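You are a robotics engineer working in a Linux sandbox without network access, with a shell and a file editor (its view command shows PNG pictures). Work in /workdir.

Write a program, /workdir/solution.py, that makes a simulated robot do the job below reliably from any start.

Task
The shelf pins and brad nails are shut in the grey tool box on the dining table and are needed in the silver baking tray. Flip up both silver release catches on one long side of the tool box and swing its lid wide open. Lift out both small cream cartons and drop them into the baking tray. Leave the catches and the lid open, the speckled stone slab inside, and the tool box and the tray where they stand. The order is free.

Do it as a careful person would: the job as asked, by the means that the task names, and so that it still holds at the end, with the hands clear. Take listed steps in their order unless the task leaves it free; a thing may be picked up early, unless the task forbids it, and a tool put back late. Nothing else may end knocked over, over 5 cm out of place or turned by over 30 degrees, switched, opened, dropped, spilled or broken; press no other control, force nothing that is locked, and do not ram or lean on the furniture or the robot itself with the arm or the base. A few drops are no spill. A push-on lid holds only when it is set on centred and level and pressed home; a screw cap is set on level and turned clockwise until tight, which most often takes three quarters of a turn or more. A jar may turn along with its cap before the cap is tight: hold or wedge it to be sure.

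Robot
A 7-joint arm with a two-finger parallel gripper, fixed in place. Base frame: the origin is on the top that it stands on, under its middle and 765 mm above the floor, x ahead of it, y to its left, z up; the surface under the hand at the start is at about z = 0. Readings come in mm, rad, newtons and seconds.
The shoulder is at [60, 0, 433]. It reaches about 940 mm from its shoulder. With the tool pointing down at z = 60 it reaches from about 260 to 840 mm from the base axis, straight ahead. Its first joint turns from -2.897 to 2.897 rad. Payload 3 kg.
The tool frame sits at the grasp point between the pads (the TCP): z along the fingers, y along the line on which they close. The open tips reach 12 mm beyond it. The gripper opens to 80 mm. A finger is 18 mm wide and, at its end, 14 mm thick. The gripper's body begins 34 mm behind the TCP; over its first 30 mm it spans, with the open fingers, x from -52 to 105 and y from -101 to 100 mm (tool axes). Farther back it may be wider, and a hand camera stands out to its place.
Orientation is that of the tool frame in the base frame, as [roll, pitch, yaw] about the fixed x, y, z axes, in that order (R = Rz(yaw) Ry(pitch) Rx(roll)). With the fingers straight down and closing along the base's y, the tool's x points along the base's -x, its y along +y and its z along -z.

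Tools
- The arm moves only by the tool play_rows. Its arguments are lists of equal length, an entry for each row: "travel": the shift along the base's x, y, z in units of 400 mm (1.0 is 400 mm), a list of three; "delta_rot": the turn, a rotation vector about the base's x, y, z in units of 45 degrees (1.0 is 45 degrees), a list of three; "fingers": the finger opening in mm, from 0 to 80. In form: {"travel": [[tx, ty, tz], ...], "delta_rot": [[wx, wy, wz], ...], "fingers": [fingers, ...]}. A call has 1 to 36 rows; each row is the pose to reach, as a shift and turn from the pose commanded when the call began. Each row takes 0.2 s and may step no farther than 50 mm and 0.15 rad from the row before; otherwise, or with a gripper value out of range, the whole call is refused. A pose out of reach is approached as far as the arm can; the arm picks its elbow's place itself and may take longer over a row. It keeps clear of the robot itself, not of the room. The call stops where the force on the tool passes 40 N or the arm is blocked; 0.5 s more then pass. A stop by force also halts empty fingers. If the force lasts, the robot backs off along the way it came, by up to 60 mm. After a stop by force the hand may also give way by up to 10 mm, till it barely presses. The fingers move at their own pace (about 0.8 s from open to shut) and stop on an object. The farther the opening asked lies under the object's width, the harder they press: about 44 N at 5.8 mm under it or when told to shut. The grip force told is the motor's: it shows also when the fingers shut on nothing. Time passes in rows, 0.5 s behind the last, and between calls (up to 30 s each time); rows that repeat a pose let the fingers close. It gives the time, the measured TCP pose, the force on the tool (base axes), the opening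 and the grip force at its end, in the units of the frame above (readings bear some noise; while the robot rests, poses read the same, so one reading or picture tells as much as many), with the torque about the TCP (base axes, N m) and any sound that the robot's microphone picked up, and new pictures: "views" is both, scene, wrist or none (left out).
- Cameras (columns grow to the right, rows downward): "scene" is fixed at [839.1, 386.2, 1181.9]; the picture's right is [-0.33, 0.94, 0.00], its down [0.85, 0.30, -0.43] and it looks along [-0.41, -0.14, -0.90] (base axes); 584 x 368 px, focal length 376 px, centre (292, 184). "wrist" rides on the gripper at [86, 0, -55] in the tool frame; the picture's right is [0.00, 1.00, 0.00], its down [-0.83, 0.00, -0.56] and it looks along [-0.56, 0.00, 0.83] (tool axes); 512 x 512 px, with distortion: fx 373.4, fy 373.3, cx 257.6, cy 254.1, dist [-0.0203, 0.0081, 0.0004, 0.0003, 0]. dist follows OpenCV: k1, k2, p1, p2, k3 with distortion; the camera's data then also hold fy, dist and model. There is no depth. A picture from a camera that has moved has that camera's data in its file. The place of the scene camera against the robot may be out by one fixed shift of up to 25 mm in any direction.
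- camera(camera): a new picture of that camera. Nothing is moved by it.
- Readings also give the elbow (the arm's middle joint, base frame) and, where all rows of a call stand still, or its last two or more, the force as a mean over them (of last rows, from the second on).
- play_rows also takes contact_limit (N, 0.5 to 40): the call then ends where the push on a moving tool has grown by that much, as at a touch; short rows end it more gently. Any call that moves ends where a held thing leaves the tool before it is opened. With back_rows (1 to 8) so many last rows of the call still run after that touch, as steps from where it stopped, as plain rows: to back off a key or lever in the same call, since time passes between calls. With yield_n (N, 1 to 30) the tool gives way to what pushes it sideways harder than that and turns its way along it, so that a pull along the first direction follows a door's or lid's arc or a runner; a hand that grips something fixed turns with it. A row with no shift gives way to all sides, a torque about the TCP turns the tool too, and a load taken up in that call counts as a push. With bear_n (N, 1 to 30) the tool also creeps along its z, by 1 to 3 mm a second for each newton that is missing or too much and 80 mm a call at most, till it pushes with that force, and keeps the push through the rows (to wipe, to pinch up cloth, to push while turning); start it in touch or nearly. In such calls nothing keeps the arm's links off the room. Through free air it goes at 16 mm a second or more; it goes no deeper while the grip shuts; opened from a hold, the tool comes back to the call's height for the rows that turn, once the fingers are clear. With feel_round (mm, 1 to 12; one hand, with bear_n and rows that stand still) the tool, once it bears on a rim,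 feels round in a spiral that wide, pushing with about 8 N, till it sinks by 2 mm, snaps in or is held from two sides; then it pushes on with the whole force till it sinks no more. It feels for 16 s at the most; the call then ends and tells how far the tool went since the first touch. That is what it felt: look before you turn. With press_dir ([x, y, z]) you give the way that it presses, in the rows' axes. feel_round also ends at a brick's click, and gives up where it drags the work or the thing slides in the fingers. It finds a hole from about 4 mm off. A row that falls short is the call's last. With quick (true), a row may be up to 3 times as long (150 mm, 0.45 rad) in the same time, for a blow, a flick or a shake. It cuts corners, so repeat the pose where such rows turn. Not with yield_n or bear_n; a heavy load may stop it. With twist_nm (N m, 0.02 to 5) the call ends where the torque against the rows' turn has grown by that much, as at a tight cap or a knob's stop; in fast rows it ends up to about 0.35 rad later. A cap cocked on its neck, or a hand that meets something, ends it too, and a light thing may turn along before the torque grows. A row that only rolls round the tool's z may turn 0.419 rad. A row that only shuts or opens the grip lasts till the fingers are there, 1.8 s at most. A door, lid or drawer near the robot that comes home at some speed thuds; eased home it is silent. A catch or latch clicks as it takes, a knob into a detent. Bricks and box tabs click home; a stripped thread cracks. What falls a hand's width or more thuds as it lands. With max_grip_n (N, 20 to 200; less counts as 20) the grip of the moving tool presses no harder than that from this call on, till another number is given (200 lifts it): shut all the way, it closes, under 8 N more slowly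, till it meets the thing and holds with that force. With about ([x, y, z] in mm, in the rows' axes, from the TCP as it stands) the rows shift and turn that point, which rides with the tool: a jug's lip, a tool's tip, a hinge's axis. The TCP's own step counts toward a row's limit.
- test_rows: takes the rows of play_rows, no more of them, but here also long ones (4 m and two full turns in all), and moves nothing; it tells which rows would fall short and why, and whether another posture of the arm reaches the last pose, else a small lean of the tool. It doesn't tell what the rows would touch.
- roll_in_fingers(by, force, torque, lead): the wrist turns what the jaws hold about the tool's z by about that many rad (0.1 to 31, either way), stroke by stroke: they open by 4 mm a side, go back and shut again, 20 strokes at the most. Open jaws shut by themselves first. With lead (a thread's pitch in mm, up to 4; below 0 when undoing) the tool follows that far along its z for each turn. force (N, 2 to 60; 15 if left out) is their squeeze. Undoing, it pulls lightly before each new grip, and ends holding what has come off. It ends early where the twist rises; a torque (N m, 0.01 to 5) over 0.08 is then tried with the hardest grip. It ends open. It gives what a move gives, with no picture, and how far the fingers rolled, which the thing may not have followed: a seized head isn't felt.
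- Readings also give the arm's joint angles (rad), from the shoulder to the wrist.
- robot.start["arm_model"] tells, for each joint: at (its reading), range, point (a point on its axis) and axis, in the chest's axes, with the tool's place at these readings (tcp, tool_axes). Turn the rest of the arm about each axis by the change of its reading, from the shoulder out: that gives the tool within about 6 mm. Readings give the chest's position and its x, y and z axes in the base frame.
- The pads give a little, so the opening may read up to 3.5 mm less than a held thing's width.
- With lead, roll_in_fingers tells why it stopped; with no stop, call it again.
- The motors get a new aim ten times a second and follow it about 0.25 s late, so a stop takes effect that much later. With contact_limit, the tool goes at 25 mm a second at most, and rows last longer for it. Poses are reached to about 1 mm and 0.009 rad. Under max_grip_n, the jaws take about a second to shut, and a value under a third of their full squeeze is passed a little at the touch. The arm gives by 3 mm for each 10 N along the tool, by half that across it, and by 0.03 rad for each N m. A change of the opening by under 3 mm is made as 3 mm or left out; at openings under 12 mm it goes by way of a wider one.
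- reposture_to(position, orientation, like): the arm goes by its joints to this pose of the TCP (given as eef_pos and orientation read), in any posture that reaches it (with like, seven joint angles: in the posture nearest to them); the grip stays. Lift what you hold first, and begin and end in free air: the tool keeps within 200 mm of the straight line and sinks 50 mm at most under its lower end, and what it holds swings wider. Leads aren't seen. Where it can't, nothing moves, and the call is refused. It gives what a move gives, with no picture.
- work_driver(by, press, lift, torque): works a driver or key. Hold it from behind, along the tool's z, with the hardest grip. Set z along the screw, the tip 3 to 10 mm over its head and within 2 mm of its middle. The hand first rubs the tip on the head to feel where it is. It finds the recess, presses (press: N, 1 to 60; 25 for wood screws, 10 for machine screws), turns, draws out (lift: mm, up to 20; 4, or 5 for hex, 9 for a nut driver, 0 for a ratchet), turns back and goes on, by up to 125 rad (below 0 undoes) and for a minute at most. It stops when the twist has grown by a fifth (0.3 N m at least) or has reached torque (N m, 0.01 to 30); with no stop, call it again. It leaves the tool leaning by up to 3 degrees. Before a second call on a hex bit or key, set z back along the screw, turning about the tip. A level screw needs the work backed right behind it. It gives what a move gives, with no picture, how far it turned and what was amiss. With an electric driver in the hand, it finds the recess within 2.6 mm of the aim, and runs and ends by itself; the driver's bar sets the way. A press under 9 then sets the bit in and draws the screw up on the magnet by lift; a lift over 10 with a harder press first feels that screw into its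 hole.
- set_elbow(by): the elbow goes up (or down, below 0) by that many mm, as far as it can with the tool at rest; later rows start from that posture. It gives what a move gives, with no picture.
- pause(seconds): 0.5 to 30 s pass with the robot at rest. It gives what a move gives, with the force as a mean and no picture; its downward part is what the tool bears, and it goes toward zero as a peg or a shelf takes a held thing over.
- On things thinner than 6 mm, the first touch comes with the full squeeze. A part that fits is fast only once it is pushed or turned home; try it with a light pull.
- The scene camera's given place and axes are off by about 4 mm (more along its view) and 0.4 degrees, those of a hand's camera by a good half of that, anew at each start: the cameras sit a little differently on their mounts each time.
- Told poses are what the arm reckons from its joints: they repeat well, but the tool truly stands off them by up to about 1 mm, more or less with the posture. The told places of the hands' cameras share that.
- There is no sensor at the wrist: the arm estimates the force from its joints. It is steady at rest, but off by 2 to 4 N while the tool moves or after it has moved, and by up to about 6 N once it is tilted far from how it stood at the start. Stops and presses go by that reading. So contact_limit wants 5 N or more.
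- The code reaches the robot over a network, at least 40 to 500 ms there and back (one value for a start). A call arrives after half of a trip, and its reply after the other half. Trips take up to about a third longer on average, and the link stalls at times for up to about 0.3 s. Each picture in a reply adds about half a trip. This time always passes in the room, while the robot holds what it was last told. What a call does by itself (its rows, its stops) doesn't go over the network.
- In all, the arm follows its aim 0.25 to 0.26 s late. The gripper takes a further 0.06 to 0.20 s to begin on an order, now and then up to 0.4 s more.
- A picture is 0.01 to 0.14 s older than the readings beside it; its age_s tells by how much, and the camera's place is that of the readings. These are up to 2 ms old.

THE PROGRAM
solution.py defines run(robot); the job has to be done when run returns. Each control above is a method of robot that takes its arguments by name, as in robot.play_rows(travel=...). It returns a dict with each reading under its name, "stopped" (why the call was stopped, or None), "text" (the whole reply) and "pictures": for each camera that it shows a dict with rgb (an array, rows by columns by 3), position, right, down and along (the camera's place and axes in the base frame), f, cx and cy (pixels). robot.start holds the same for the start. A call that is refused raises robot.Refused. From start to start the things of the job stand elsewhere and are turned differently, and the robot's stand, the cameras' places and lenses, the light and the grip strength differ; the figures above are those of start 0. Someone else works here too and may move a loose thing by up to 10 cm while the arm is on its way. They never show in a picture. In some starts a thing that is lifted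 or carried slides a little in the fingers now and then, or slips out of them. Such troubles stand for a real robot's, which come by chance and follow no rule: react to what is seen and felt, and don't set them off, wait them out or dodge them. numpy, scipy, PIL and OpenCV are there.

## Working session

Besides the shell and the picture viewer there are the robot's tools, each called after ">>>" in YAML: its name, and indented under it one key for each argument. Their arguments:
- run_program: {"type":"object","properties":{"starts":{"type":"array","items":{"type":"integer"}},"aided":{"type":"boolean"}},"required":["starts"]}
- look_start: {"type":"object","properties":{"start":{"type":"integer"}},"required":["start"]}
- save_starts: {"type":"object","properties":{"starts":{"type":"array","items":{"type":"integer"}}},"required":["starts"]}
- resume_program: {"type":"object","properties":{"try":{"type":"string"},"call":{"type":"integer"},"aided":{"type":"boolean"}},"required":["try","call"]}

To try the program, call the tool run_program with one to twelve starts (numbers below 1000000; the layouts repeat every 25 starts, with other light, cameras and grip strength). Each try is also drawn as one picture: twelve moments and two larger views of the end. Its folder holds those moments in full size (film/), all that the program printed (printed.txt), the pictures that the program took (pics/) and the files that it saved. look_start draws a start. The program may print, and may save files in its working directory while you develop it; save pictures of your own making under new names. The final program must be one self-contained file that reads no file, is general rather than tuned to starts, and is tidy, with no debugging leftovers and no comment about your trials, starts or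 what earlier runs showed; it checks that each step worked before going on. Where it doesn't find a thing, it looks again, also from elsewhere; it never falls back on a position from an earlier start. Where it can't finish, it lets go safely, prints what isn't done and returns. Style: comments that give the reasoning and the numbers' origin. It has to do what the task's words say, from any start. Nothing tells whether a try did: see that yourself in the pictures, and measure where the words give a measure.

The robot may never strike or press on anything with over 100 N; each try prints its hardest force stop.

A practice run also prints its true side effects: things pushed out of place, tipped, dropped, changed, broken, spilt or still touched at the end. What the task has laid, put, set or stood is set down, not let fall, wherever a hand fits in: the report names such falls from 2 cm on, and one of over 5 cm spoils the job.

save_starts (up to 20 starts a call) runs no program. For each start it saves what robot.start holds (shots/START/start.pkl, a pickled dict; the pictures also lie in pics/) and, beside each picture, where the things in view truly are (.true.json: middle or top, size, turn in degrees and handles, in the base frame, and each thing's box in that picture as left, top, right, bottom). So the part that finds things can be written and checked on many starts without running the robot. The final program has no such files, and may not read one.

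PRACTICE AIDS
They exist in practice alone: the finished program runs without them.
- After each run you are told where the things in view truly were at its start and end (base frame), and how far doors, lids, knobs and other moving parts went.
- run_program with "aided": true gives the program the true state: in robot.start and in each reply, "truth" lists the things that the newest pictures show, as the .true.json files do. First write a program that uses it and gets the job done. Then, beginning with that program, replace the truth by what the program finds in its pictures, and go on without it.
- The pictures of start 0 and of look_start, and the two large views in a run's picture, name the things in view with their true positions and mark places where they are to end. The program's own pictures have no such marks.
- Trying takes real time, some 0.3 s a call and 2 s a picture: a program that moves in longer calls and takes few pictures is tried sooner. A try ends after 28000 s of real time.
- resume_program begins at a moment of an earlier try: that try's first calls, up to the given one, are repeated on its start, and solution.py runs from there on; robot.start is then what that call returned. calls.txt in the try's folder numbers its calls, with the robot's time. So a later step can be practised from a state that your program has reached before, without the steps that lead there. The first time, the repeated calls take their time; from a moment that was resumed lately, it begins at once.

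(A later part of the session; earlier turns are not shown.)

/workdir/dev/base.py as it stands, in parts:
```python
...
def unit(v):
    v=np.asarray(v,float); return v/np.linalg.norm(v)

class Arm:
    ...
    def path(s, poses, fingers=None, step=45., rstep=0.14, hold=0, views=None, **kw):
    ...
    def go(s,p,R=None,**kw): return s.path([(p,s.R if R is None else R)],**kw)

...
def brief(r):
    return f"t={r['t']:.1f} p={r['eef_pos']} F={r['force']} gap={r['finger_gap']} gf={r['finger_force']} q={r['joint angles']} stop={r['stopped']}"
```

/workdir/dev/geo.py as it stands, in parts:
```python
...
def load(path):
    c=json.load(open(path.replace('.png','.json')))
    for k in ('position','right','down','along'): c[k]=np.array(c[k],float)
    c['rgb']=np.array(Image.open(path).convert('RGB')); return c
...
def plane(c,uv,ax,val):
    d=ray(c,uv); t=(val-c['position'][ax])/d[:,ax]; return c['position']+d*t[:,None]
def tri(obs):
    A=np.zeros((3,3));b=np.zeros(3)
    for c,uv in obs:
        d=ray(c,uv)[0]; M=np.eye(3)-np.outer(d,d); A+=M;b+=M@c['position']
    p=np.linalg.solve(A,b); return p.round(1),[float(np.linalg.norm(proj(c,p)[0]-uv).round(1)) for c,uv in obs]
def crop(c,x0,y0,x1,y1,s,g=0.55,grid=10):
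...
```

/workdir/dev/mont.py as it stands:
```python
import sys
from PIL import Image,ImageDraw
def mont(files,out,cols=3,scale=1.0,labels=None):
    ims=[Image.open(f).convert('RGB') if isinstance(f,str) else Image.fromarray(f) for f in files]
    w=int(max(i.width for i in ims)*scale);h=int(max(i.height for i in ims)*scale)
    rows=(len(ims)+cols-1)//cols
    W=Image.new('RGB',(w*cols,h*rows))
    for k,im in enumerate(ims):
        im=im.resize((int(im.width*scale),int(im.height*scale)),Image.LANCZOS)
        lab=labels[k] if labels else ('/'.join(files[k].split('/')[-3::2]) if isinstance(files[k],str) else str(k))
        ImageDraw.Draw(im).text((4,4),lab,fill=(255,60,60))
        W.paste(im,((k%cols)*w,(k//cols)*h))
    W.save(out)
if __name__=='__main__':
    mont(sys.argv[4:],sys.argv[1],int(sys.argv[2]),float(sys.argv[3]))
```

View /workdir/v/m.png

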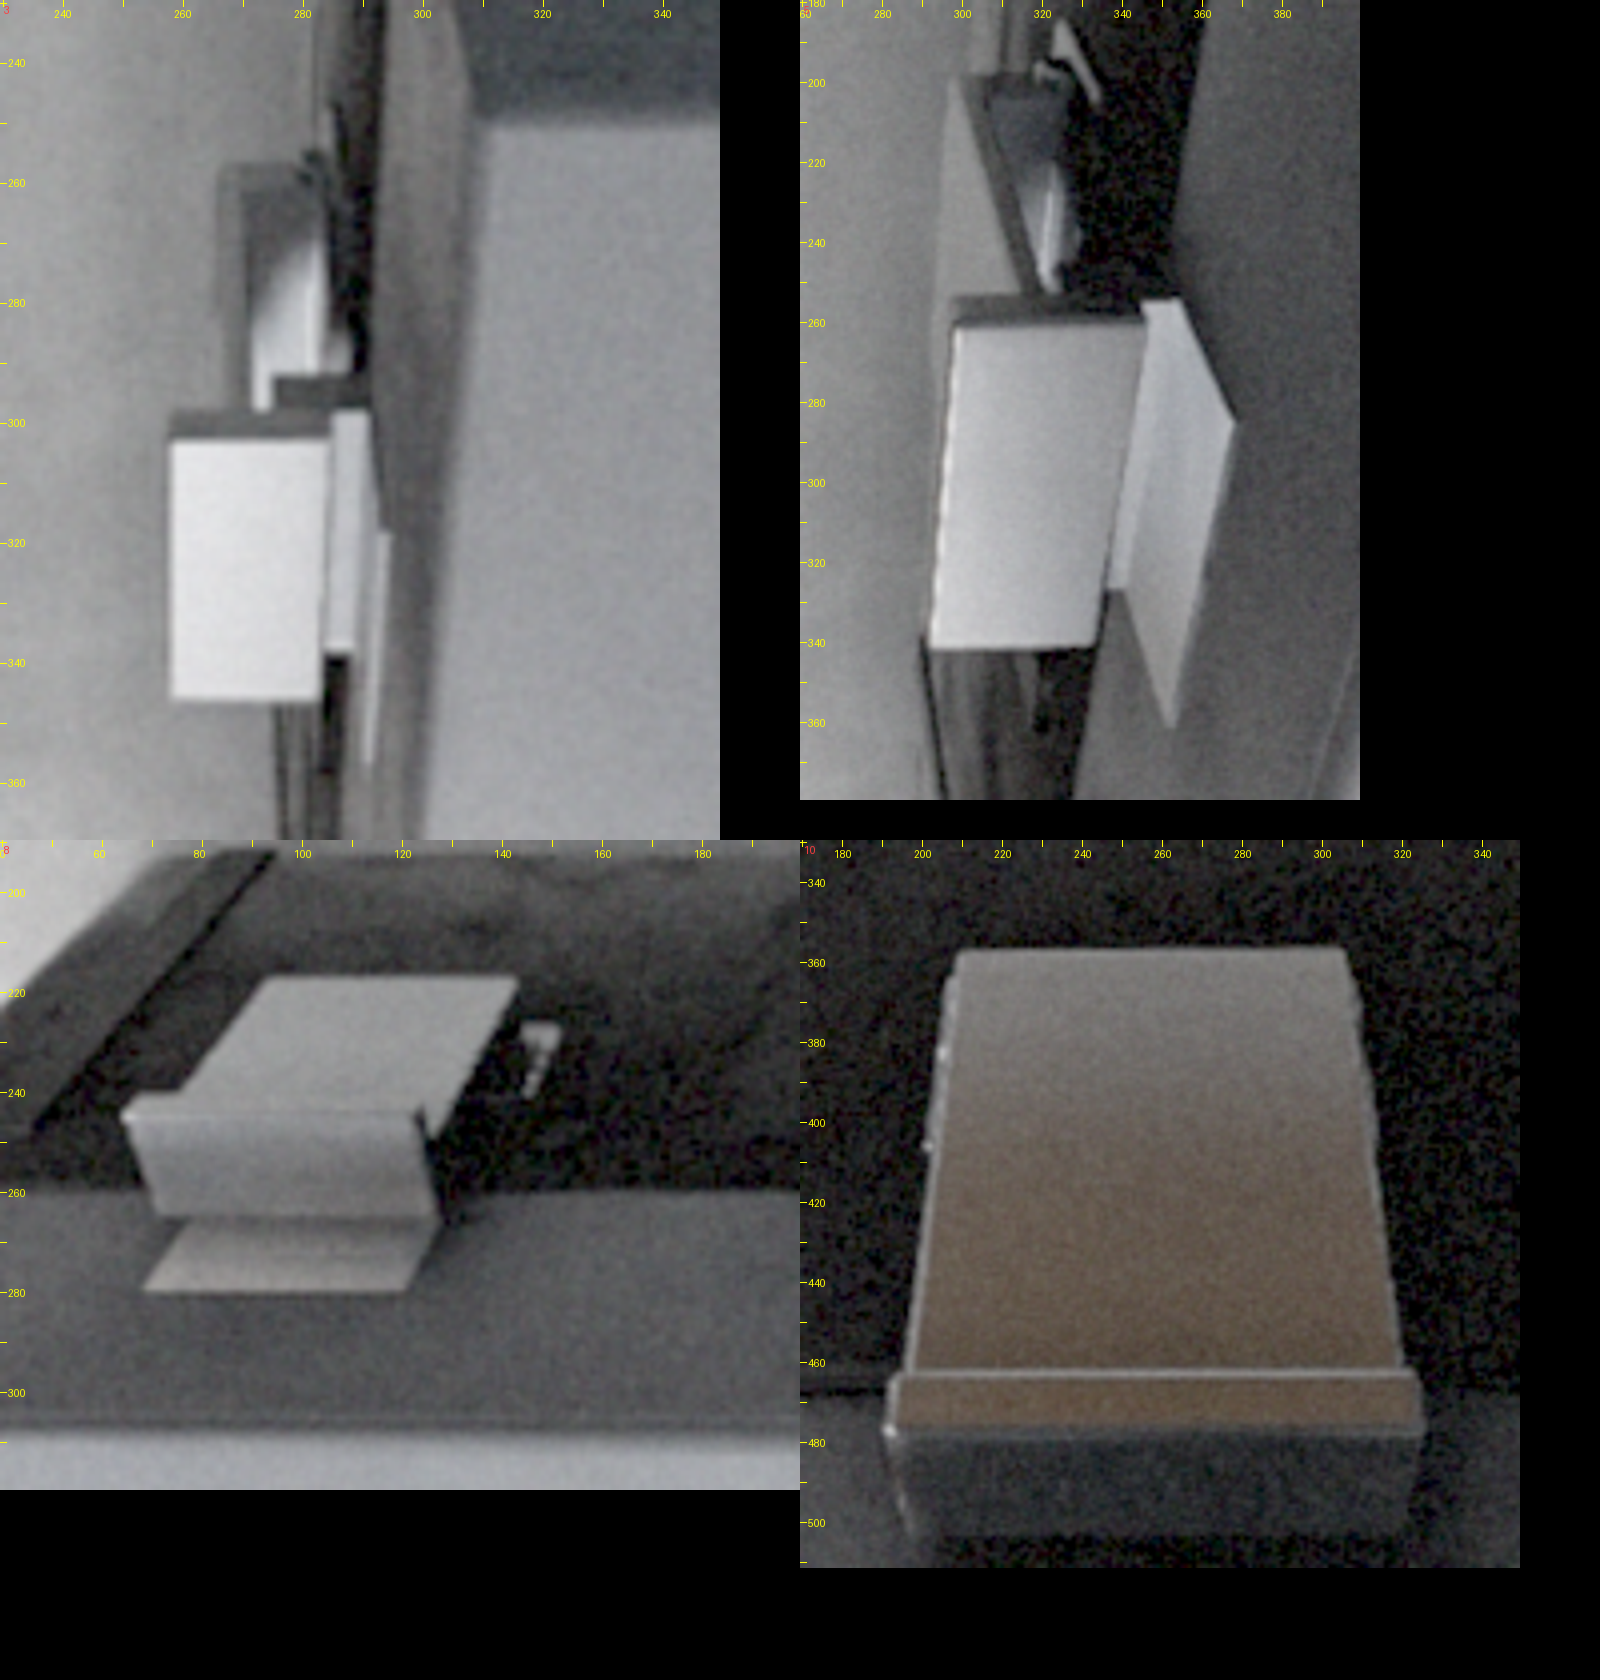

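```bash
cd /workdir && cat > /tmp/a.py <<'EOF'
import sys; sys.path.insert(0,'dev')
from geo import *; from mont import mont
P='runs/003_start13/pics/'
c1,c3,c5,c8,c9,c10,c11=[load(P+f'{i:03d}_wrist.png') for i in (1,3,5,8,9,10,11)]
print('left catch top plate')
print(tri([(c3,(257.7,302.5)),(c5,(297.8,260.5))]))
print(tri([(c3,(284.5,302.5)),(c5,(346,260))]))
print(tri([(c3,(257.7,346.3)),(c5,(292,341.5))]))
print(tri([(c3,(283,346.3)),(c5,(333.5,341))]))
print('lower', tri([(c3,(257.7,298)),(c5,(297,253.5))]))
print('plate bottom outer', tri([(c3,(265.7,256.5)),(c5,(297,198))]))
print('keeper', tri([(c3,(291,298)),(c5,(355,254))]),tri([(c3,(294.5,318)),(c5,(368.5,285))]))
print('right catch')
print(tri([(c8,(64.5,244.5)),(c10,(191,478))]),tri([(c8,(123,244.5)),(c10,(325.5,478))]))
print(tri([(c8,(72,264.5)),(c10,(196,503))]),tri([(c8,(127.5,264.5)),(c10,(321,503))]))
print(tri([(c8,(93,217)),(c10,(209,356.5))]),tri([(c8,(143,217)),(c10,(305.5,356.5))]))
mont([crop(c1,0,0,512,512,2,grid=20),crop(c8,0,0,512,512,2,grid=20)],'v/m.png',2,1,['1','8'])
EOF
python3 /tmp/a.py
```

```text
left catch top plate
(array([532.8,  18.9, 139.3]), [0.5, 0.9])
(array([516.1,  19. , 139.3]), [0.4, 0.8])
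(array([532.8,  57.9, 140.1]), [0.4, 0.7])
(array([515.4,  60.1, 138.3]), [0.4, 0.6])
lower (array([532.8,  18.1, 136.1]), [0.4, 0.7])
plate bottom outer (array([526.7,  18.7,  89.9]), [0.5, 0.7])
keeper (array([511.6,  19.9, 134.3]), [0.3, 0.5]) (array([510.6,  22.2, 149.6]), [0.6, 1.1])
right catch
(array([532.1, 281.6, 139. ]), [0.4, 0.8]) (array([532.2, 241.7, 139. ]), [0.0, 0.1])
(array([514.9, 281.6, 138.6]), [0.0, 0.1]) (array([515.7, 241.5, 139.2]), [0.2, 0.5])
(array([526.3, 282. ,  88.6]), [0.5, 1.0]) (array([526.3, 241.8,  88.7]), [0.3, 0.5])
```

View /workdir/v/m.png

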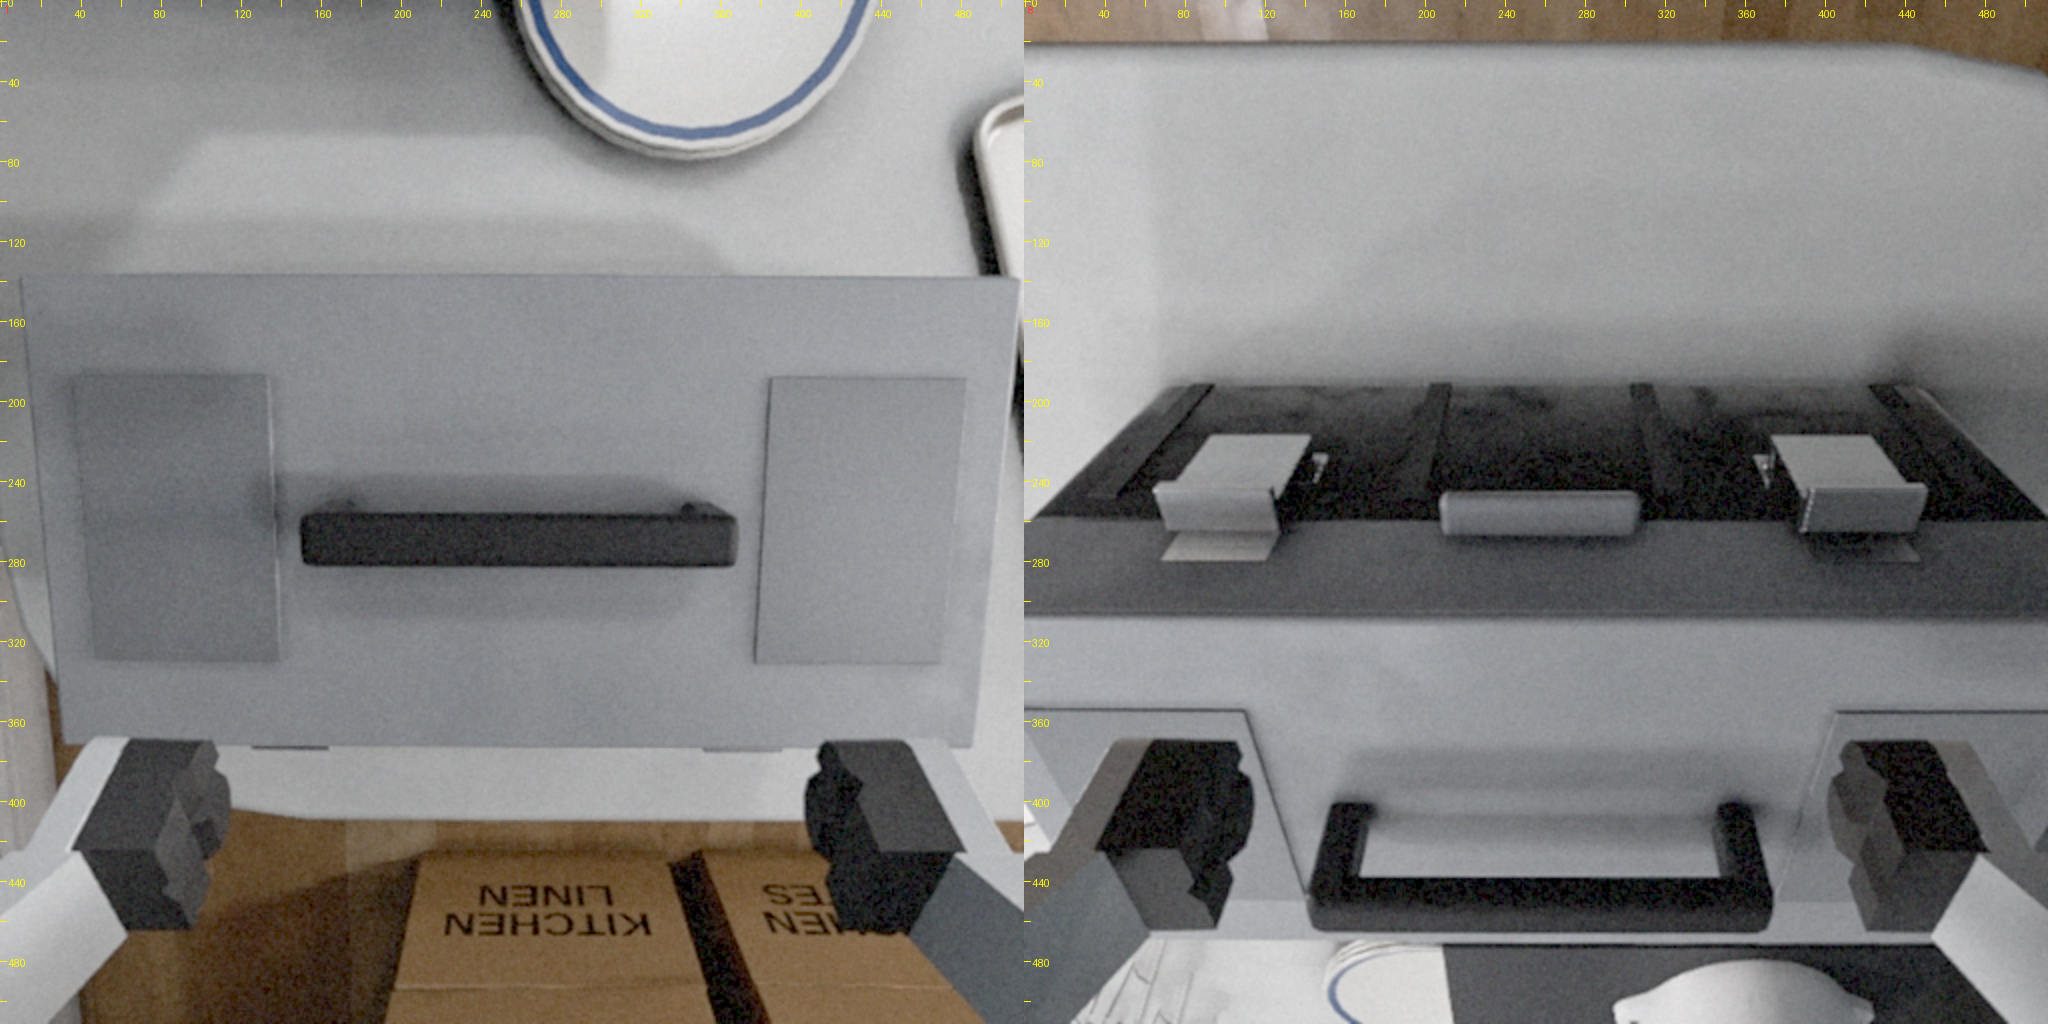

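```bash
cd /workdir && cat > /tmp/a.py <<'EOF'
import sys; sys.path.insert(0,'dev')
from geo import *; from mont import mont
P='runs/003_start13/pics/'
c1,c3,c5,c8,c9,c10,c11=[load(P+f'{i:03d}_wrist.png') for i in (1,3,5,8,9,10,11)]
print('panel corner +y far-inner', tri([(c1,(377,331)),(c8,(110,354.5))]))
print('panel corner -y far-inner', tri([(c1,(138.5,329.5)),(c8,(406,355.5))]))
print('handle', tri([(c1,(367,282)),(c8,(142,450))]), tri([(c1,(150,282)),(c8,(374,451))]))
print('handle', tri([(c1,(367,256)),(c8,(143,465))]), tri([(c1,(150,256)),(c8,(373,466))]))
print('lid corner', tri([(c1,(31,370.5)),(c3,(310,250))]))
for z in (168,170,172,175): print(z,plane(c1,[(10,136.5),(509,138.5),(486,373),(31,370.5)],2,z).round(1).tolist())
for z in (170,172,175): print(z,plane(c1,[(36,186),(133,186.5),(138.5,329.5),(46,329),(385,188),(482,188.5),(470,331),(377,331)],2,z).round(1).tolist())
print('lip',tri([(c8,(208,245)),(c9,(184,357))]),tri([(c8,(307,245)),(c9,(328,357))]))
print('lip',tri([(c8,(208,267)),(c9,(184,386))]),tri([(c8,(307,267)),(c9,(328,386))]))
for x in (511,512,514): print(x,plane(c8,[(257,259.5),(257,308),(257,192)],0,x).round(1).tolist())
mont([crop(c3,200,100,512,512,2,grid=20),crop(c5,200,100,512,512,2,grid=20),crop(c9,150,330,360,420,3,grid=10)],'v/m.png',3,1,['3','5','9'])
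EOF
python3 /tmp/a.py
```

```text
panel corner +y far-inner (array([471.9, 249.9, 182.9]), [0.6, 0.8])
panel corner -y far-inner (array([471.7,  48.9, 182.5]), [0.5, 0.5])
handle (array([420.6, 227.6, 220.4]), [0.9, 1.1]) (array([421.3,  71.4, 220.7]), [0.2, 0.2])
handle (array([401.8, 228.4, 220.6]), [1.5, 1.6]) (array([402.5,  70.5, 220.9]), [2.2, 2.4])
lid corner (array([510.4, -48. , 180.9]), [0.1, 0.2])
168 [[311.8, -55.1, 168.0], [311.7, 355.5, 168.0], [517.6, 357.3, 168.0], [516.9, -56.4, 168.0]]
170 [[312.1, -53.8, 170.0], [312.0, 354.2, 170.0], [516.6, 355.9, 170.0], [515.9, -55.1, 170.0]]
172 [[312.4, -52.5, 172.0], [312.3, 352.9, 172.0], [515.6, 354.6, 172.0], [514.9, -53.8, 172.0]]
175 [[312.9, -50.5, 175.0], [312.7, 351.0, 175.0], [514.1, 352.6, 175.0], [513.4, -51.8, 175.0]]
170 [[352.0, -35.7, 170.0], [352.3, 45.5, 170.0], [476.4, 44.4, 170.0], [476.6, -37.9, 170.0], [352.6, 254.6, 170.0], [352.5, 335.8, 170.0], [476.8, 337.5, 170.0], [476.9, 254.7, 170.0]]
172 [[352.0, -34.5, 172.0], [352.3, 46.1, 172.0], [475.7, 45.0, 172.0], [475.8, -36.7, 172.0], [352.7, 253.9, 172.0], [352.5, 334.6, 172.0], [476.1, 336.2, 172.0], [476.2, 254.0, 172.0]]
175 [[352.1, -32.8, 175.0], [352.4, 47.1, 175.0], [474.6, 46.0, 175.0], [474.7, -34.9, 175.0], [352.7, 252.9, 175.0], [352.6, 332.8, 175.0], [474.9, 334.4, 175.0], [475.1, 253.0, 175.0]]
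lip (array([527.9, 184.4, 132.7]), [0.3, 0.5]) (array([528.7, 115.3, 133.3]), [0.2, 0.3])
lip (array([512.7, 185.1, 137.9]), [0.1, 0.2]) (array([513.4, 114.6, 138.4]), [0.4, 0.6])
511 [[511.0, 150.3, 125.9], [511.0, 150.1, 178.7], [511.0, 150.7, 7.6]]
512 [[512.0, 150.3, 127.3], [512.0, 150.1, 179.8], [512.0, 150.7, 9.7]]
514 [[514.0, 150.3, 130.2], [514.0, 150.1, 182.0], [514.0, 150.7, 14.1]]
```

View /workdir/v/m.png

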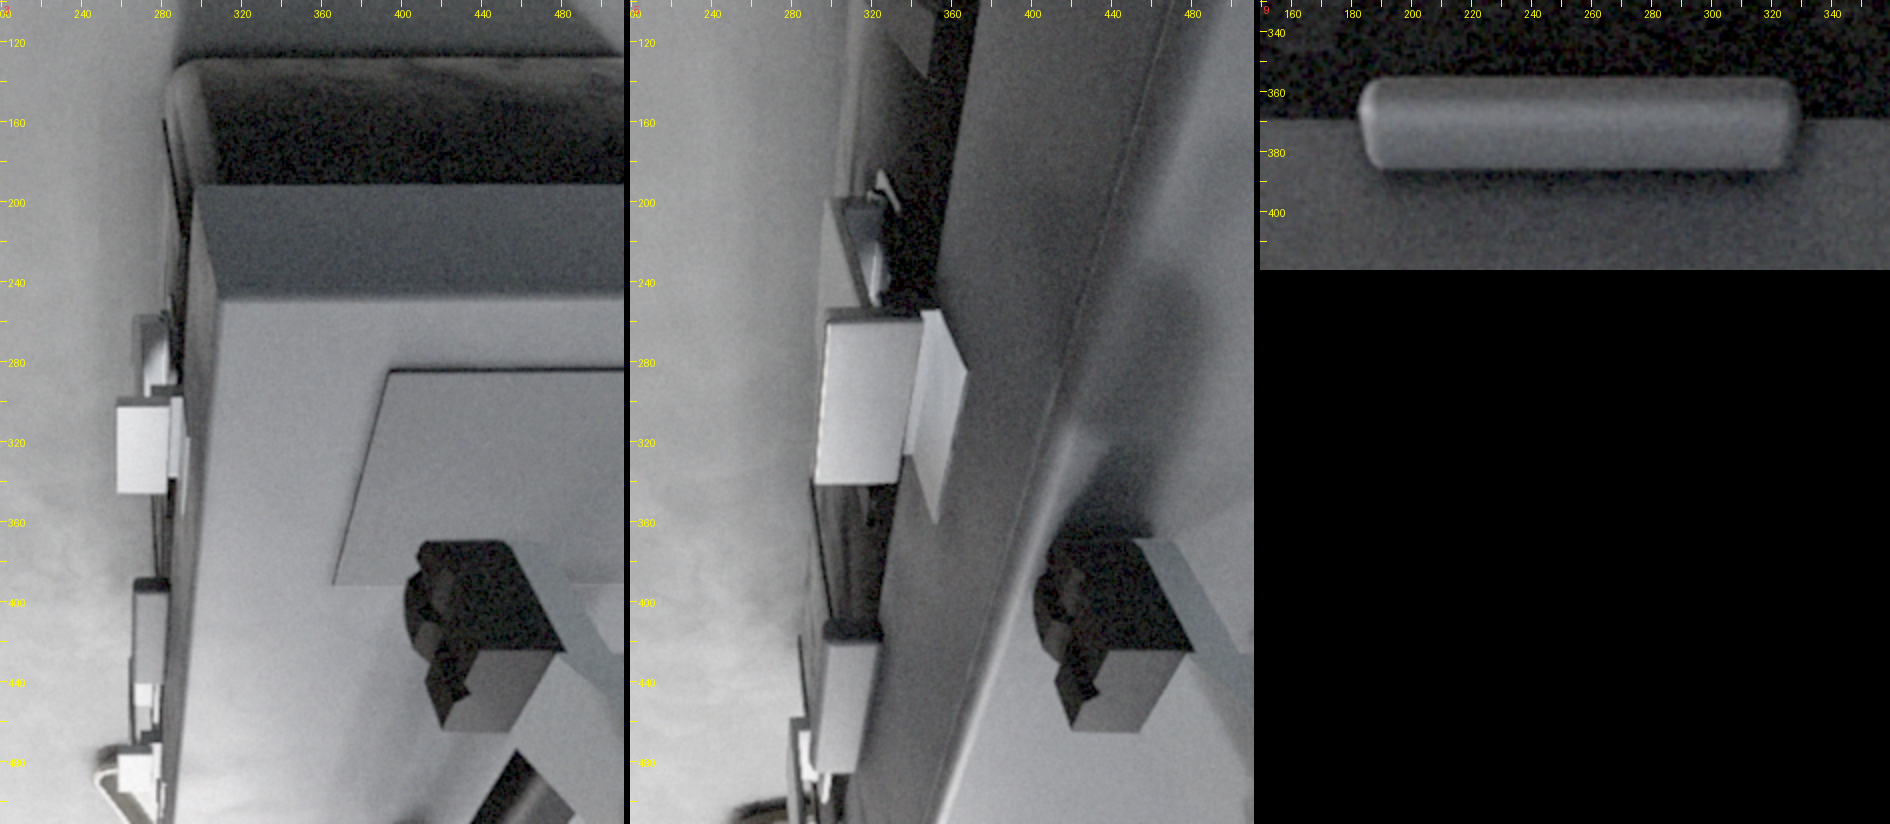

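```bash
cd /workdir && cat >> dev/base.py <<'EOF'

def truth(r):
    return {t['name']:t for t in r['truth']}
class Box:
    def __init__(s,r):
        T=truth(r); lid=T['tool box lid']; v=-unit(lid['axis']); u=np.cross(v,[0,0,1.])
        s.u,s.v=u,v; s.c=np.array(lid['pivot'],float)+102*u; s.c[2]=0
    def at(s,u,v,z): return s.c+u*s.u+v*s.v+[0,0,z]
    def tool(s,deg,cam=-1):
        a=np.radians(deg)
        return tool(-np.sin(a)*s.u+[0,0,-np.cos(a)],cam*s.u)
def swing(piv,pt,deg):
    a=np.radians(deg); d=np.array(pt,float)-piv
    return np.array(piv)+[d[0]*np.cos(a)-d[1]*np.sin(a), d[0]*np.sin(a)+d[1]*np.cos(a)]
def angs(r):
    return {k[9:]:t['now'] for k,t in truth(r).items() if 'now' in t}
EOF
cat > dev/e2.py <<'EOF'
def run(robot):
    A=Arm(robot); B=Box(robot.start)
    R=B.tool(35)
    r=A.go(B.at(150,-112,320),R); print(brief(r))
    for v in (-112,112):
        r=A.go(B.at(160,v,220),R,fingers=60,views='wrist'); print(brief(r))
        r=A.go(B.at(135,v,160),R,views='wrist'); print(brief(r))
        g=(118,136)
        r=A.go(B.at(g[0],v,g[1]),R,contact_limit=8,views='wrist'); print(brief(r))
        r=A.go(A.p,R,fingers=0,max_grip_n=20,hold=5); print(brief(r))
        for a in (5,10,20,35,50,65,80,95):
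            u,z=swing((104,91),g,-a)
            r=A.go(B.at(u,v,z),R,step=6,contact_limit=20,views='wrist'); print(a,brief(r),angs(r),r.get('sound'))
            if r['stopped']: break
        r=A.go(A.p,R,fingers=60,hold=2,views='wrist'); print(brief(r),angs(r))
        r=A.go(A.p+[0,0,100]+B.u*30,R,views='wrist'); print(brief(r),angs(r))
        r=A.go(B.at(160,v,220),R)
    print(r['text'])
EOF
cat dev/base.py dev/e2.py > solution.py
```

```text
(no output)
```

>>> run_program:
  starts: [13]
  aided: true

```text
start 13: the program ran to its end; ended at 57 s after 31 calls; force stops 0; side effects: none; picture: runs/004_start13/film.png
truly, at the start (base frame, mm): tool box left catch middle [525.0, 38.0, 115.0], turned to 0.0 degrees (shut 0.0, open 100.0); tool box right catch middle [525.0, 262.0, 115.0], turned to 0.0 degrees (shut 0.0, open 100.0); tool box lid middle [414.0, 150.0, 170.0], turned to -0.0 degrees (shut 0.0, open 105.0); baking tray middle [335.0, 604.0, 9.0], turned 19.0 degrees
truly, at the end (base frame, mm): tool box left catch middle [538.0, 39.0, 78.0], turned to 100.0 degrees (shut 0.0, open 100.0); tool box right catch middle [538.0, 263.0, 78.0], turned to 100.0 degrees (shut 0.0, open 100.0); tool box lid middle [414.0, 150.0, 170.0], turned to -0.0 degrees (shut 0.0, open 105.0); baking tray middle [335.0, 604.0, 9.0], turned 19.0 degrees; tool box middle [412.0, 150.0, 62.0], turned 90.0 degrees
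truly, parts that move: tool box left catch turns from 0 (shut) to 100 (open) degrees: 0 at the start, 0 to 100 on the way, 100 at the end; tool box right catch turns from 0 (shut) to 100 (open) degrees: 0 at the start, 0 to 100 on the way, 100 at the end; tool box lid turns from 0 (shut) to 105 (open) degrees: -0 at the start, -0 to -0 on the way, -0 at the end
 0.78, -0.346, 1.74, 0.494, 1.295, 0.122] stop=None
t=39.7 p=[530.1, 261.3, 135.4] F=[0.2, -1.6, 1.5] gap=39.8 gf=20.6 q=[0.733, 0.778, -0.344, 1.742, 0.496, 1.29, 0.115] stop=None
5 t=40.8 p=[532.2, 261.5, 134.7] F=[-2.7, -4.7, 1.7] gap=40.0 gf=20.7 q=[0.73, 0.789, -0.344, 1.724, 0.492, 1.304, 0.122] stop=None {'left catch': 100.0, 'right catch': 2.8, 'lid': -0.0} None
10 t=42.2 p=[537.1, 261.3, 132.9] F=[-4.9, -4.6, 1.4] gap=39.8 gf=21.4 q=[0.721, 0.805, -0.34, 1.7, 0.492, 1.314, 0.122] stop=None {'left catch': 100.0, 'right catch': 9.3, 'lid': -0.0} None
20 t=43.6 p=[545.2, 261.4, 128.1] F=[-3.6, -6.5, 2.3] gap=40.0 gf=20.8 q=[0.712, 0.827, -0.339, 1.674, 0.49, 1.309, 0.12] stop=None {'left catch': 100.0, 'right catch': 21.1, 'lid': -0.0} None
35 t=45.2 p=[553.4, 261.9, 120.2] F=[-3.4, -5.3, 2.2] gap=39.8 gf=20.9 q=[0.695, 0.866, -0.332, 1.623, 0.49, 1.325, 0.119] stop=None {'left catch': 100.0, 'right catch': 34.8, 'lid': -0.0} None
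50 t=46.9 p=[559.8, 262.2, 109.6] F=[-2.5, -6.4, 2.7] gap=40.0 gf=20.9 q=[0.684, 0.897, -0.325, 1.592, 0.494, 1.316, 0.119] stop=None {'left catch': 100.0, 'right catch': 49.8, 'lid': -0.0} None
65 t=48.6 p=[563.1, 262.4, 97.7] F=[-0.7, -5.5, 4.3] gap=40.0 gf=21.1 q=[0.67, 0.935, -0.316, 1.555, 0.496, 1.319, 0.117] stop=None {'left catch': 100.0, 'right catch': 65.0, 'lid': -0.0} None
80 t=50.3 p=[564.1, 262.4, 86.5] F=[1.6, -3.8, 5.7] gap=40.0 gf=21.4 q=[0.663, 0.962, -0.309, 1.539, 0.499, 1.309, 0.117] stop=None {'left catch': 100.0, 'right catch': 78.7, 'lid': -0.0} None
95 t=52.0 p=[561.1, 262.8, 73.5] F=[7.8, -0.9, 4.7] gap=40.0 gf=21.1 q=[0.656, 0.988, -0.298, 1.525, 0.503, 1.304, 0.115] stop=None {'left catch': 100.0, 'right catch': 94.6, 'lid': -0.0} None
t=54.1 p=[560.9, 263.0, 73.3] F=[8.4, -0.6, 3.8] gap=60.1 gf=0.0 q=[0.66, 0.988, -0.3, 1.527, 0.496, 1.3, 0.113] stop=None {'left catch': 100.0, 'right catch': 99.9, 'lid': -0.0}
t=55.8 p=[588.1, 262.9, 171.0] F=[1.0, 1.1, -0.8] gap=60.1 gf=0.0 q=[0.653, 0.84, -0.328, 1.506, 0.438, 1.433, 0.164] stop=None {'left catch': 100.0, 'right catch': 100.0, 'lid': -0.0}
t: 57.3
eef_pos: [572.2, 262.4, 219.9]
orientation: [3.14, -0.604, -3.14]
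force: [2.5, -1.3, -0.5]
torque: [0.12, 0.57, -0.23]
finger_gap: 60.1
finger_force: 0.1
joint angles: [0.67, 0.716, -0.335, 1.587, 0.415, 1.48, 0.18]
elbow: [285.1, 144.0, 619.8]
joints allow a turn about the tool's z of: [2.094, -4.712]
chest position: [0.1, -0.1, 432.9]
chest axes: [[1.0, 0.0, 0.0], [0.0, 1.0, 0.0], [0.0, 0.0, 1.0]]
```

```bash
cd /workdir && cut -c1-230 runs/004_start13/printed.txt | head -18; ls runs/004_start13/pics | grep png | tr '\n' ' '; P=runs/004_start13/pics; python3 dev/mont.py v/m.png 4 0.9 $(ls $P/*wrist.png | sed -n '2,4p;7p;10p;12,14p')
```

```text
t=4.2 p=[561.9, 38.7, 320.7] F=[1.2, 0.4, 1.8] gap=80.1 gf=0.1 q=[0.579, 0.431, -0.581, 1.822, 0.211, 1.583, -0.099] stop=None
t=5.8 p=[571.7, 38.0, 219.3] F=[0.6, -0.5, 0.6] gap=60.1 gf=0.1 q=[0.518, 0.616, -0.513, 1.824, 0.288, 1.41, -0.147] stop=None
t=8.1 p=[547.4, 37.0, 159.4] F=[1.2, 0.9, 1.1] gap=60.1 gf=0.1 q=[0.534, 0.675, -0.501, 1.92, 0.339, 1.265, -0.178] stop=None
t=10.3 p=[529.8, 38.7, 136.4] F=[1.5, 0.8, 1.8] gap=60.1 gf=0.0 q=[0.539, 0.686, -0.483, 1.977, 0.356, 1.196, -0.187] stop=None
t=12.7 p=[529.7, 38.2, 136.4] F=[2.1, 0.0, 1.2] gap=39.8 gf=21.5 q=[0.534, 0.691, -0.482, 1.97, 0.354, 1.208, -0.187] stop=None
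5 t=13.8 p=[533.6, 38.5, 135.5] F=[-2.2, 2.1, 4.8] gap=40.0 gf=21.0 q=[0.527, 0.703, -0.478, 1.951, 0.354, 1.218, -0.187] stop=None {'left catch': 4.7, 'right catch': 0.0, 'lid': -0.0} None
10 t=15.1 p=[538.1, 38.4, 133.5] F=[-0.7, 2.5, 4.0] gap=40.0 gf=20.8 q=[0.524, 0.71, -0.476, 1.943, 0.36, 1.21, -0.188] stop=None {'left catch': 10.8, 'right catch': 0.0, 'lid': -0.0} None
20 t=16.6 p=[545.1, 38.2, 128.9] F=[-0.3, 3.1, 5.7] gap=40.0 gf=20.6 q=[0.513, 0.737, -0.469, 1.906, 0.361, 1.222, -0.187] stop=None {'left catch': 21.3, 'right catch': 0.0, 'lid': -0.0} None
35 t=18.3 p=[553.9, 38.2, 120.0] F=[2.6, 4.1, 5.2] gap=40.0 gf=21.0 q=[0.496, 0.775, -0.459, 1.864, 0.368, 1.225, -0.188] stop=None {'left catch': 37.1, 'right catch': 0.0, 'lid': -0.0} None
50 t=20.0 p=[560.1, 38.2, 109.0] F=[2.7, 3.1, 4.9] gap=40.0 gf=21.1 q=[0.48, 0.812, -0.447, 1.827, 0.375, 1.225, -0.19] stop=None {'left catch': 52.9, 'right catch': 0.0, 'lid': -0.0} None
65 t=21.6 p=[562.6, 38.1, 97.1] F=[5.6, 4.6, 2.9] gap=40.0 gf=21.2 q=[0.469, 0.84, -0.436, 1.808, 0.384, 1.213, -0.192] stop=None {'left catch': 68.3, 'right catch': 0.0, 'lid': -0.0} None
80 t=23.3 p=[562.5, 37.8, 84.5] F=[3.0, 2.9, 1.9] gap=40.0 gf=20.8 q=[0.478, 0.876, -0.445, 1.792, 0.407, 1.206, -0.204] stop=None {'left catch': 84.7, 'right catch': 0.0, 'lid': -0.0} None
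95 t=24.9 p=[560.1, 37.8, 74.7] F=[6.9, 2.5, 4.4] gap=40.0 gf=21.1 q=[0.469, 0.901, -0.435, 1.777, 0.41, 1.21, -0.204] stop=None {'left catch': 97.1, 'right catch': 0.0, 'lid': -0.0} None
t=27.0 p=[560.9, 37.2, 74.7] F=[8.0, 0.8, 3.7] gap=59.8 gf=0.1 q=[0.471, 0.897, -0.435, 1.784, 0.407, 1.196, -0.208] stop=None {'left catch': 99.9, 'right catch': 0.0, 'lid': -0.0}
t=28.7 p=[587.6, 37.0, 172.4] F=[1.9, 0.6, 1.6] gap=59.8 gf=0.0 q=[0.483, 0.731, -0.482, 1.763, 0.33, 1.344, -0.168] stop=None {'left catch': 100.0, 'right catch': 0.0, 'lid': -0.0}
t=32.9 p=[572.3, 260.9, 219.2] F=[0.8, 0.6, -0.6] gap=59.8 gf=0.2 q=[0.691, 0.726, -0.368, 1.58, 0.435, 1.496, 0.168] stop=None
t=35.2 p=[547.0, 263.1, 160.8] F=[1.0, 0.1, 0.4] gap=59.8 gf=0.0 q=[0.705, 0.766, -0.335, 1.677, 0.461, 1.36, 0.147] stop=None
t=37.5 p=[529.1, 261.9, 135.0] F=[2.2, 0.2, 1.5] gap=59.8 gf=0.1 q=[0.737, 0.78, -0.346, 1.74, 0.494, 1.295, 0.122] stop=None
000_scene.png 000_wrist.png 002_wrist.png 004_wrist.png 005_wrist.png 008_wrist.png 009_wrist.png 010_wrist.png 011_wrist.png 013_wrist.png 014_wrist.png 015_wrist.png 016_wrist.png 018_wrist.png 019_wrist.png 022_wrist.png 023_wrist.png 024_wrist.png 027_wrist.png 028_wrist.png 029_wrist.png 031_wrist.png 032_wrist.png 033_wrist.png 034_wrist.png 036_wrist.png 037_wrist.png 038_wrist.png 
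```

View /workdir/v/m.png

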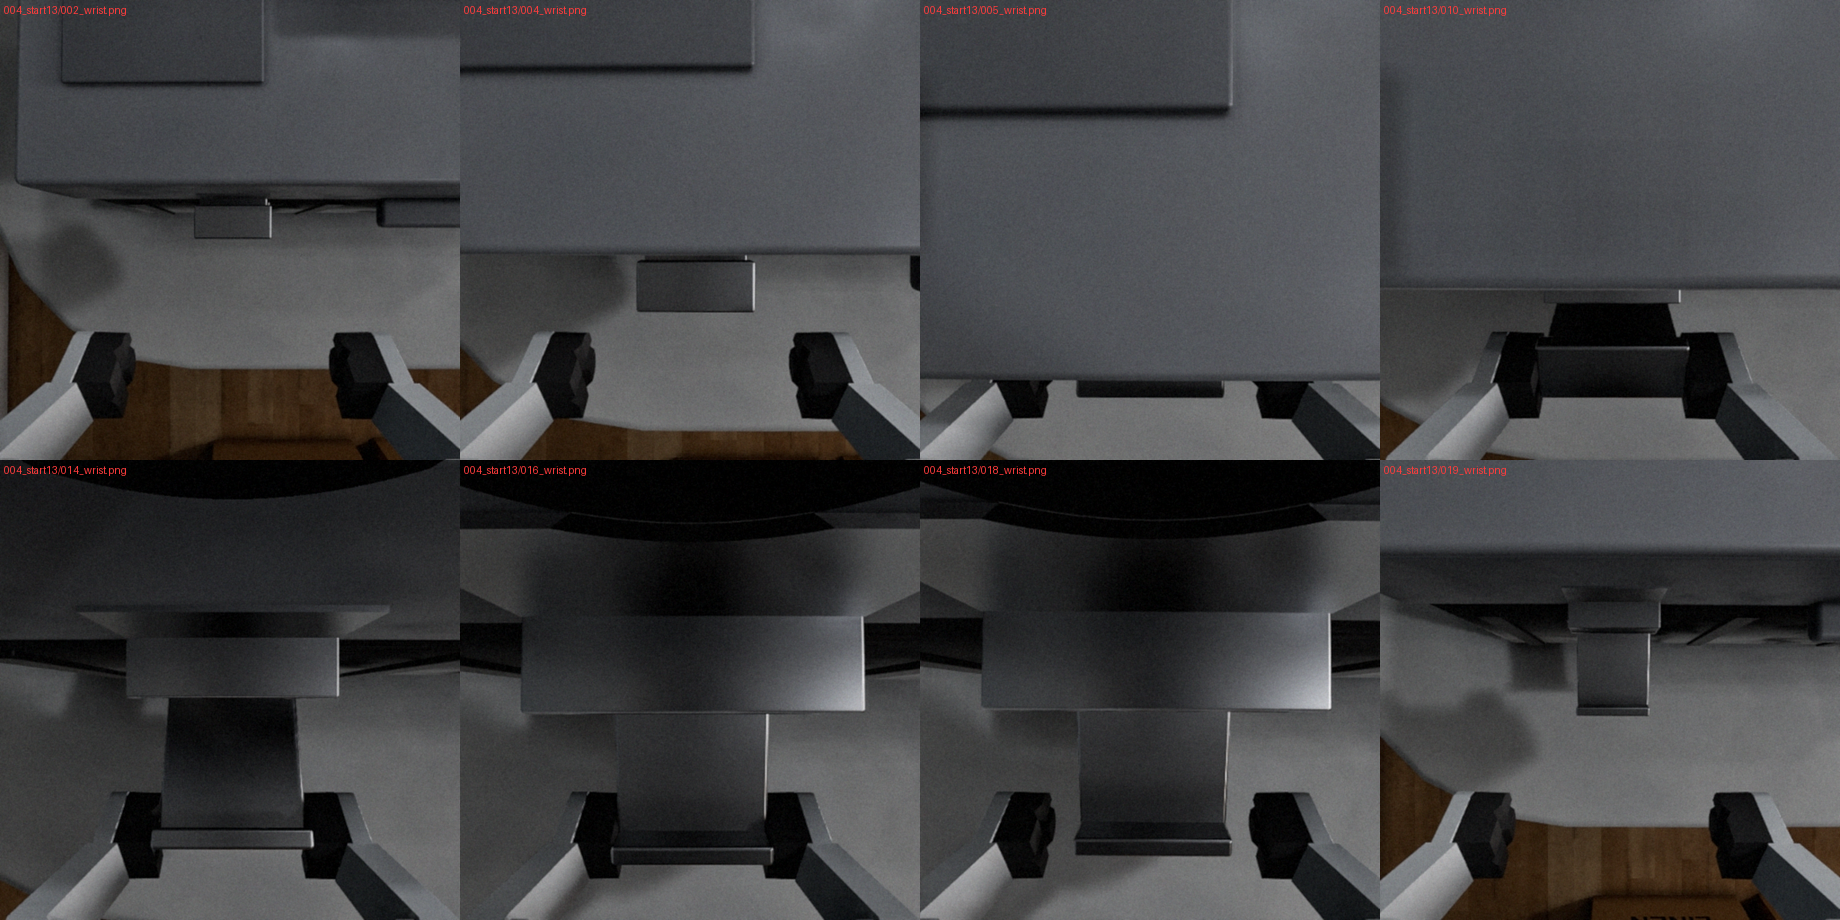

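```bash
cd /workdir && cat > dev/e3.py <<'EOF'
def run(robot):
    A=Arm(robot)
    r=robot.camera(camera='scene'); print(r.keys(), r['text'])
    B=Box(r)
    R=B.tool(35)
    r=A.go(B.at(160,0,220),R,fingers=80,views='wrist'); print(brief(r))
    r=A.go(B.at(135,0,160),R); print(brief(r))
    g=(116,135)
    r=A.go(B.at(g[0],0,g[1]),R,contact_limit=8); print(brief(r))
    r=A.go(A.p,R,fingers=0,max_grip_n=30,hold=5); print(brief(r))
    piv=(-102,125)
    a0=0
    for a in (5,15,30,45,60,75,90,100,104):
        P=[]
        for b in np.linspace(a0,a,4)[1:]:
            u,z=swing(piv,g,b); P.append((B.at(u,0,z),B.tool(35-b*0.15)))
        a0=a
        r=A.path(P,step=12,views='both',hold=2); print(a,brief(r),r['torque'],angs(r),r.get('sound'))
        if r['stopped']: break
    r=A.go(A.p,fingers=80,hold=2,views='both'); print(brief(r),angs(r))
    r=A.go(A.p+[0,0,50],views='both'); print(brief(r),angs(r))
    r=A.go(B.at(30,0,420),B.tool(30),views='both'); print(brief(r),angs(r))
    r=A.go(B.at(50,0,300),B.tool(30),views='both'); print(brief(r),angs(r))
    print(truth(r))
    r=A.go(B.at(50,0,420),B.tool(30)); print(brief(r))
    r=A.go(B.at(0,400,420),B.tool(0),views='both'); print(brief(r))
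    print(r['text'])
EOF
cat dev/base.py dev/e3.py > solution.py
```

```text
(no output)
```

>>> resume_program:
  try: "004_start13"
  call: 31
  aided: true

```text
start 13: the program ran to its end; ended at 105 s after 20 calls; force stops 0; side effects: none; picture: runs/005_start13/film.png
truly, at the start (base frame, mm): tool box left catch middle [525.0, 38.0, 115.0], turned to 0.0 degrees (shut 0.0, open 100.0); tool box right catch middle [525.0, 262.0, 115.0], turned to 0.0 degrees (shut 0.0, open 100.0); tool box lid middle [414.0, 150.0, 170.0], turned to -0.0 degrees (shut 0.0, open 105.0); baking tray middle [335.0, 604.0, 9.0], turned 19.0 degrees
truly, at the end (base frame, mm): tool box left catch middle [533.0, 37.0, 78.0], turned to 100.0 degrees (shut 0.0, open 100.0); tool box right catch middle [533.0, 261.0, 78.0], turned to 100.0 degrees (shut 0.0, open 100.0); tool box lid middle [234.0, 150.0, 213.0], turned to 105.0 degrees (shut 0.0, open 105.0); shelf pin box middle [408.0, 219.0, 54.0], turned 0.0 degrees; baking tray middle [335.0, 604.0, 9.0], turned 19.0 degrees; brad nail box middle [408.0, 80.0, 54.0], turned 0.0 degrees
truly, parts that move: tool box left catch turns from 0 (shut) to 100 (open) degrees: 0 at the start, 0 to 100 on the way, 100 at the end; tool box right catch turns from 0 (shut) to 100 (open) degrees: 0 at the start, 0 to 100 on the way, 100 at the end; tool box lid turns from 0 (shut) to 105 (open) degrees: -0 at the start, -0 to 105 on the way, 105 at the end
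.2, 420.2] F=[1.1, 0.5, 0.2] gap=79.9 gf=0.1 q=[0.803, -0.099, -0.492, 2.162, 0.112, 1.564, 0.298] stop=None {'left catch': 100.0, 'right catch': 100.0, 'lid': 105.0}
t=98.7 p=[461.7, 150.9, 300.3] F=[1.7, -0.3, 0.7] gap=79.9 gf=0.1 q=[0.766, 0.143, -0.478, 2.229, 0.213, 1.307, 0.161] stop=None {'left catch': 100.0, 'right catch': 100.0, 'lid': 105.0}
{'tool box left catch': {'name': 'tool box left catch', 'centre': [533.0, 37.0, 78.0], 'handles': [[548.0, 37.0, 72.0]], 'moves': 'turns', 'axis': [0.0, 1.0, 0.0], 'pivot': [511.0, 37.0, 91.0], 'now': 100.0, 'shut_open': [0.0, 100.0]}, 'tool box right catch': {'name': 'tool box right catch', 'centre': [533.0, 261.0, 78.0], 'handles': [[548.0, 261.0, 72.0]], 'moves': 'turns', 'axis': [0.0, 1.0, 0.0], 'pivot': [511.0, 261.0, 91.0], 'now': 100.0, 'shut_open': [0.0, 100.0]}, 'tool box lid': {'name': 'tool box lid', 'centre': [234.0, 150.0, 213.0], 'handles': [[243.0, 150.0, 327.0]], 'moves': 'turns', 'axis': [0.0, -1.0, 0.0], 'pivot': [305.0, 150.0, 125.0], 'now': 105.0, 'shut_open': [0.0, 105.0]}, 'shelf pin box': {'name': 'shelf pin box', 'centre': [408.0, 219.0, 54.0], 'size': [100.0, 65.0, 60.0], 'yaw': 0.0, 'tilt': 0, 'foot_top_z': [24.0, 84.0]}, 'baking tray': {'name': 'baking tray', 'centre': [335.0, 604.0, 9.0], 'size': [390.0, 270.0, 18.0], 'yaw': 19.0, 'tilt': 0, 'foot_top_z': [0.0, 18.0]}, 'brad nail box': {'name': 'brad nail box', 'centre': [408.0, 80.0, 54.0], 'size': [100.0, 65.0, 60.0], 'yaw': 0.0, 'tilt': 0, 'foot_top_z': [24.0, 84.0]}, 'tool box': {'name': 'tool box', 'centre': [407.0, 149.0, 62.0], 'size': [400.0, 200.0, 123.0], 'yaw': 90.0, 'tilt': 0, 'foot_top_z': [0.0, 123.0]}, 'quartz offcut': {'name': 'quartz offcut', 'centre': [408.0, 150.0, 14.0], 'size': [200.0, 160.0, 20.0], 'yaw': -90.0, 'tilt': 0, 'foot_top_z':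 [4.0, 24.0]}}
t=100.6 p=[461.7, 149.1, 419.8] F=[0.3, 0.3, 0.5] gap=79.9 gf=0.0 q=[0.756, -0.04, -0.461, 2.101, 0.122, 1.573, 0.269] stop=None
t=104.1 p=[412.4, 549.7, 420.0] F=[0.1, -0.8, 1.4] gap=79.9 gf=0.0 q=[1.164, 0.333, -0.19, 1.656, 0.075, 1.157, 0.956] stop=None
t: 104.1
eef_pos: [412.4, 549.7, 420.0]
orientation: [3.137, -0.005, 3.14]
force: [0.1, -0.8, 1.4]
torque: [0.18, -0.01, -0.15]
finger_gap: 79.9
finger_force: 0.0
joint angles: [1.164, 0.333, -0.19, 1.656, 0.075, 1.157, 0.956]
elbow: [144.9, 158.9, 705.0]
joints allow a turn about the tool's z of: [1.222, -4.712]
chest position: [0.1, -0.1, 432.9]
chest axes: [[1.0, 0.0, 0.0], [0.0, 1.0, 0.0], [0.0, 0.0, 1.0]]
```

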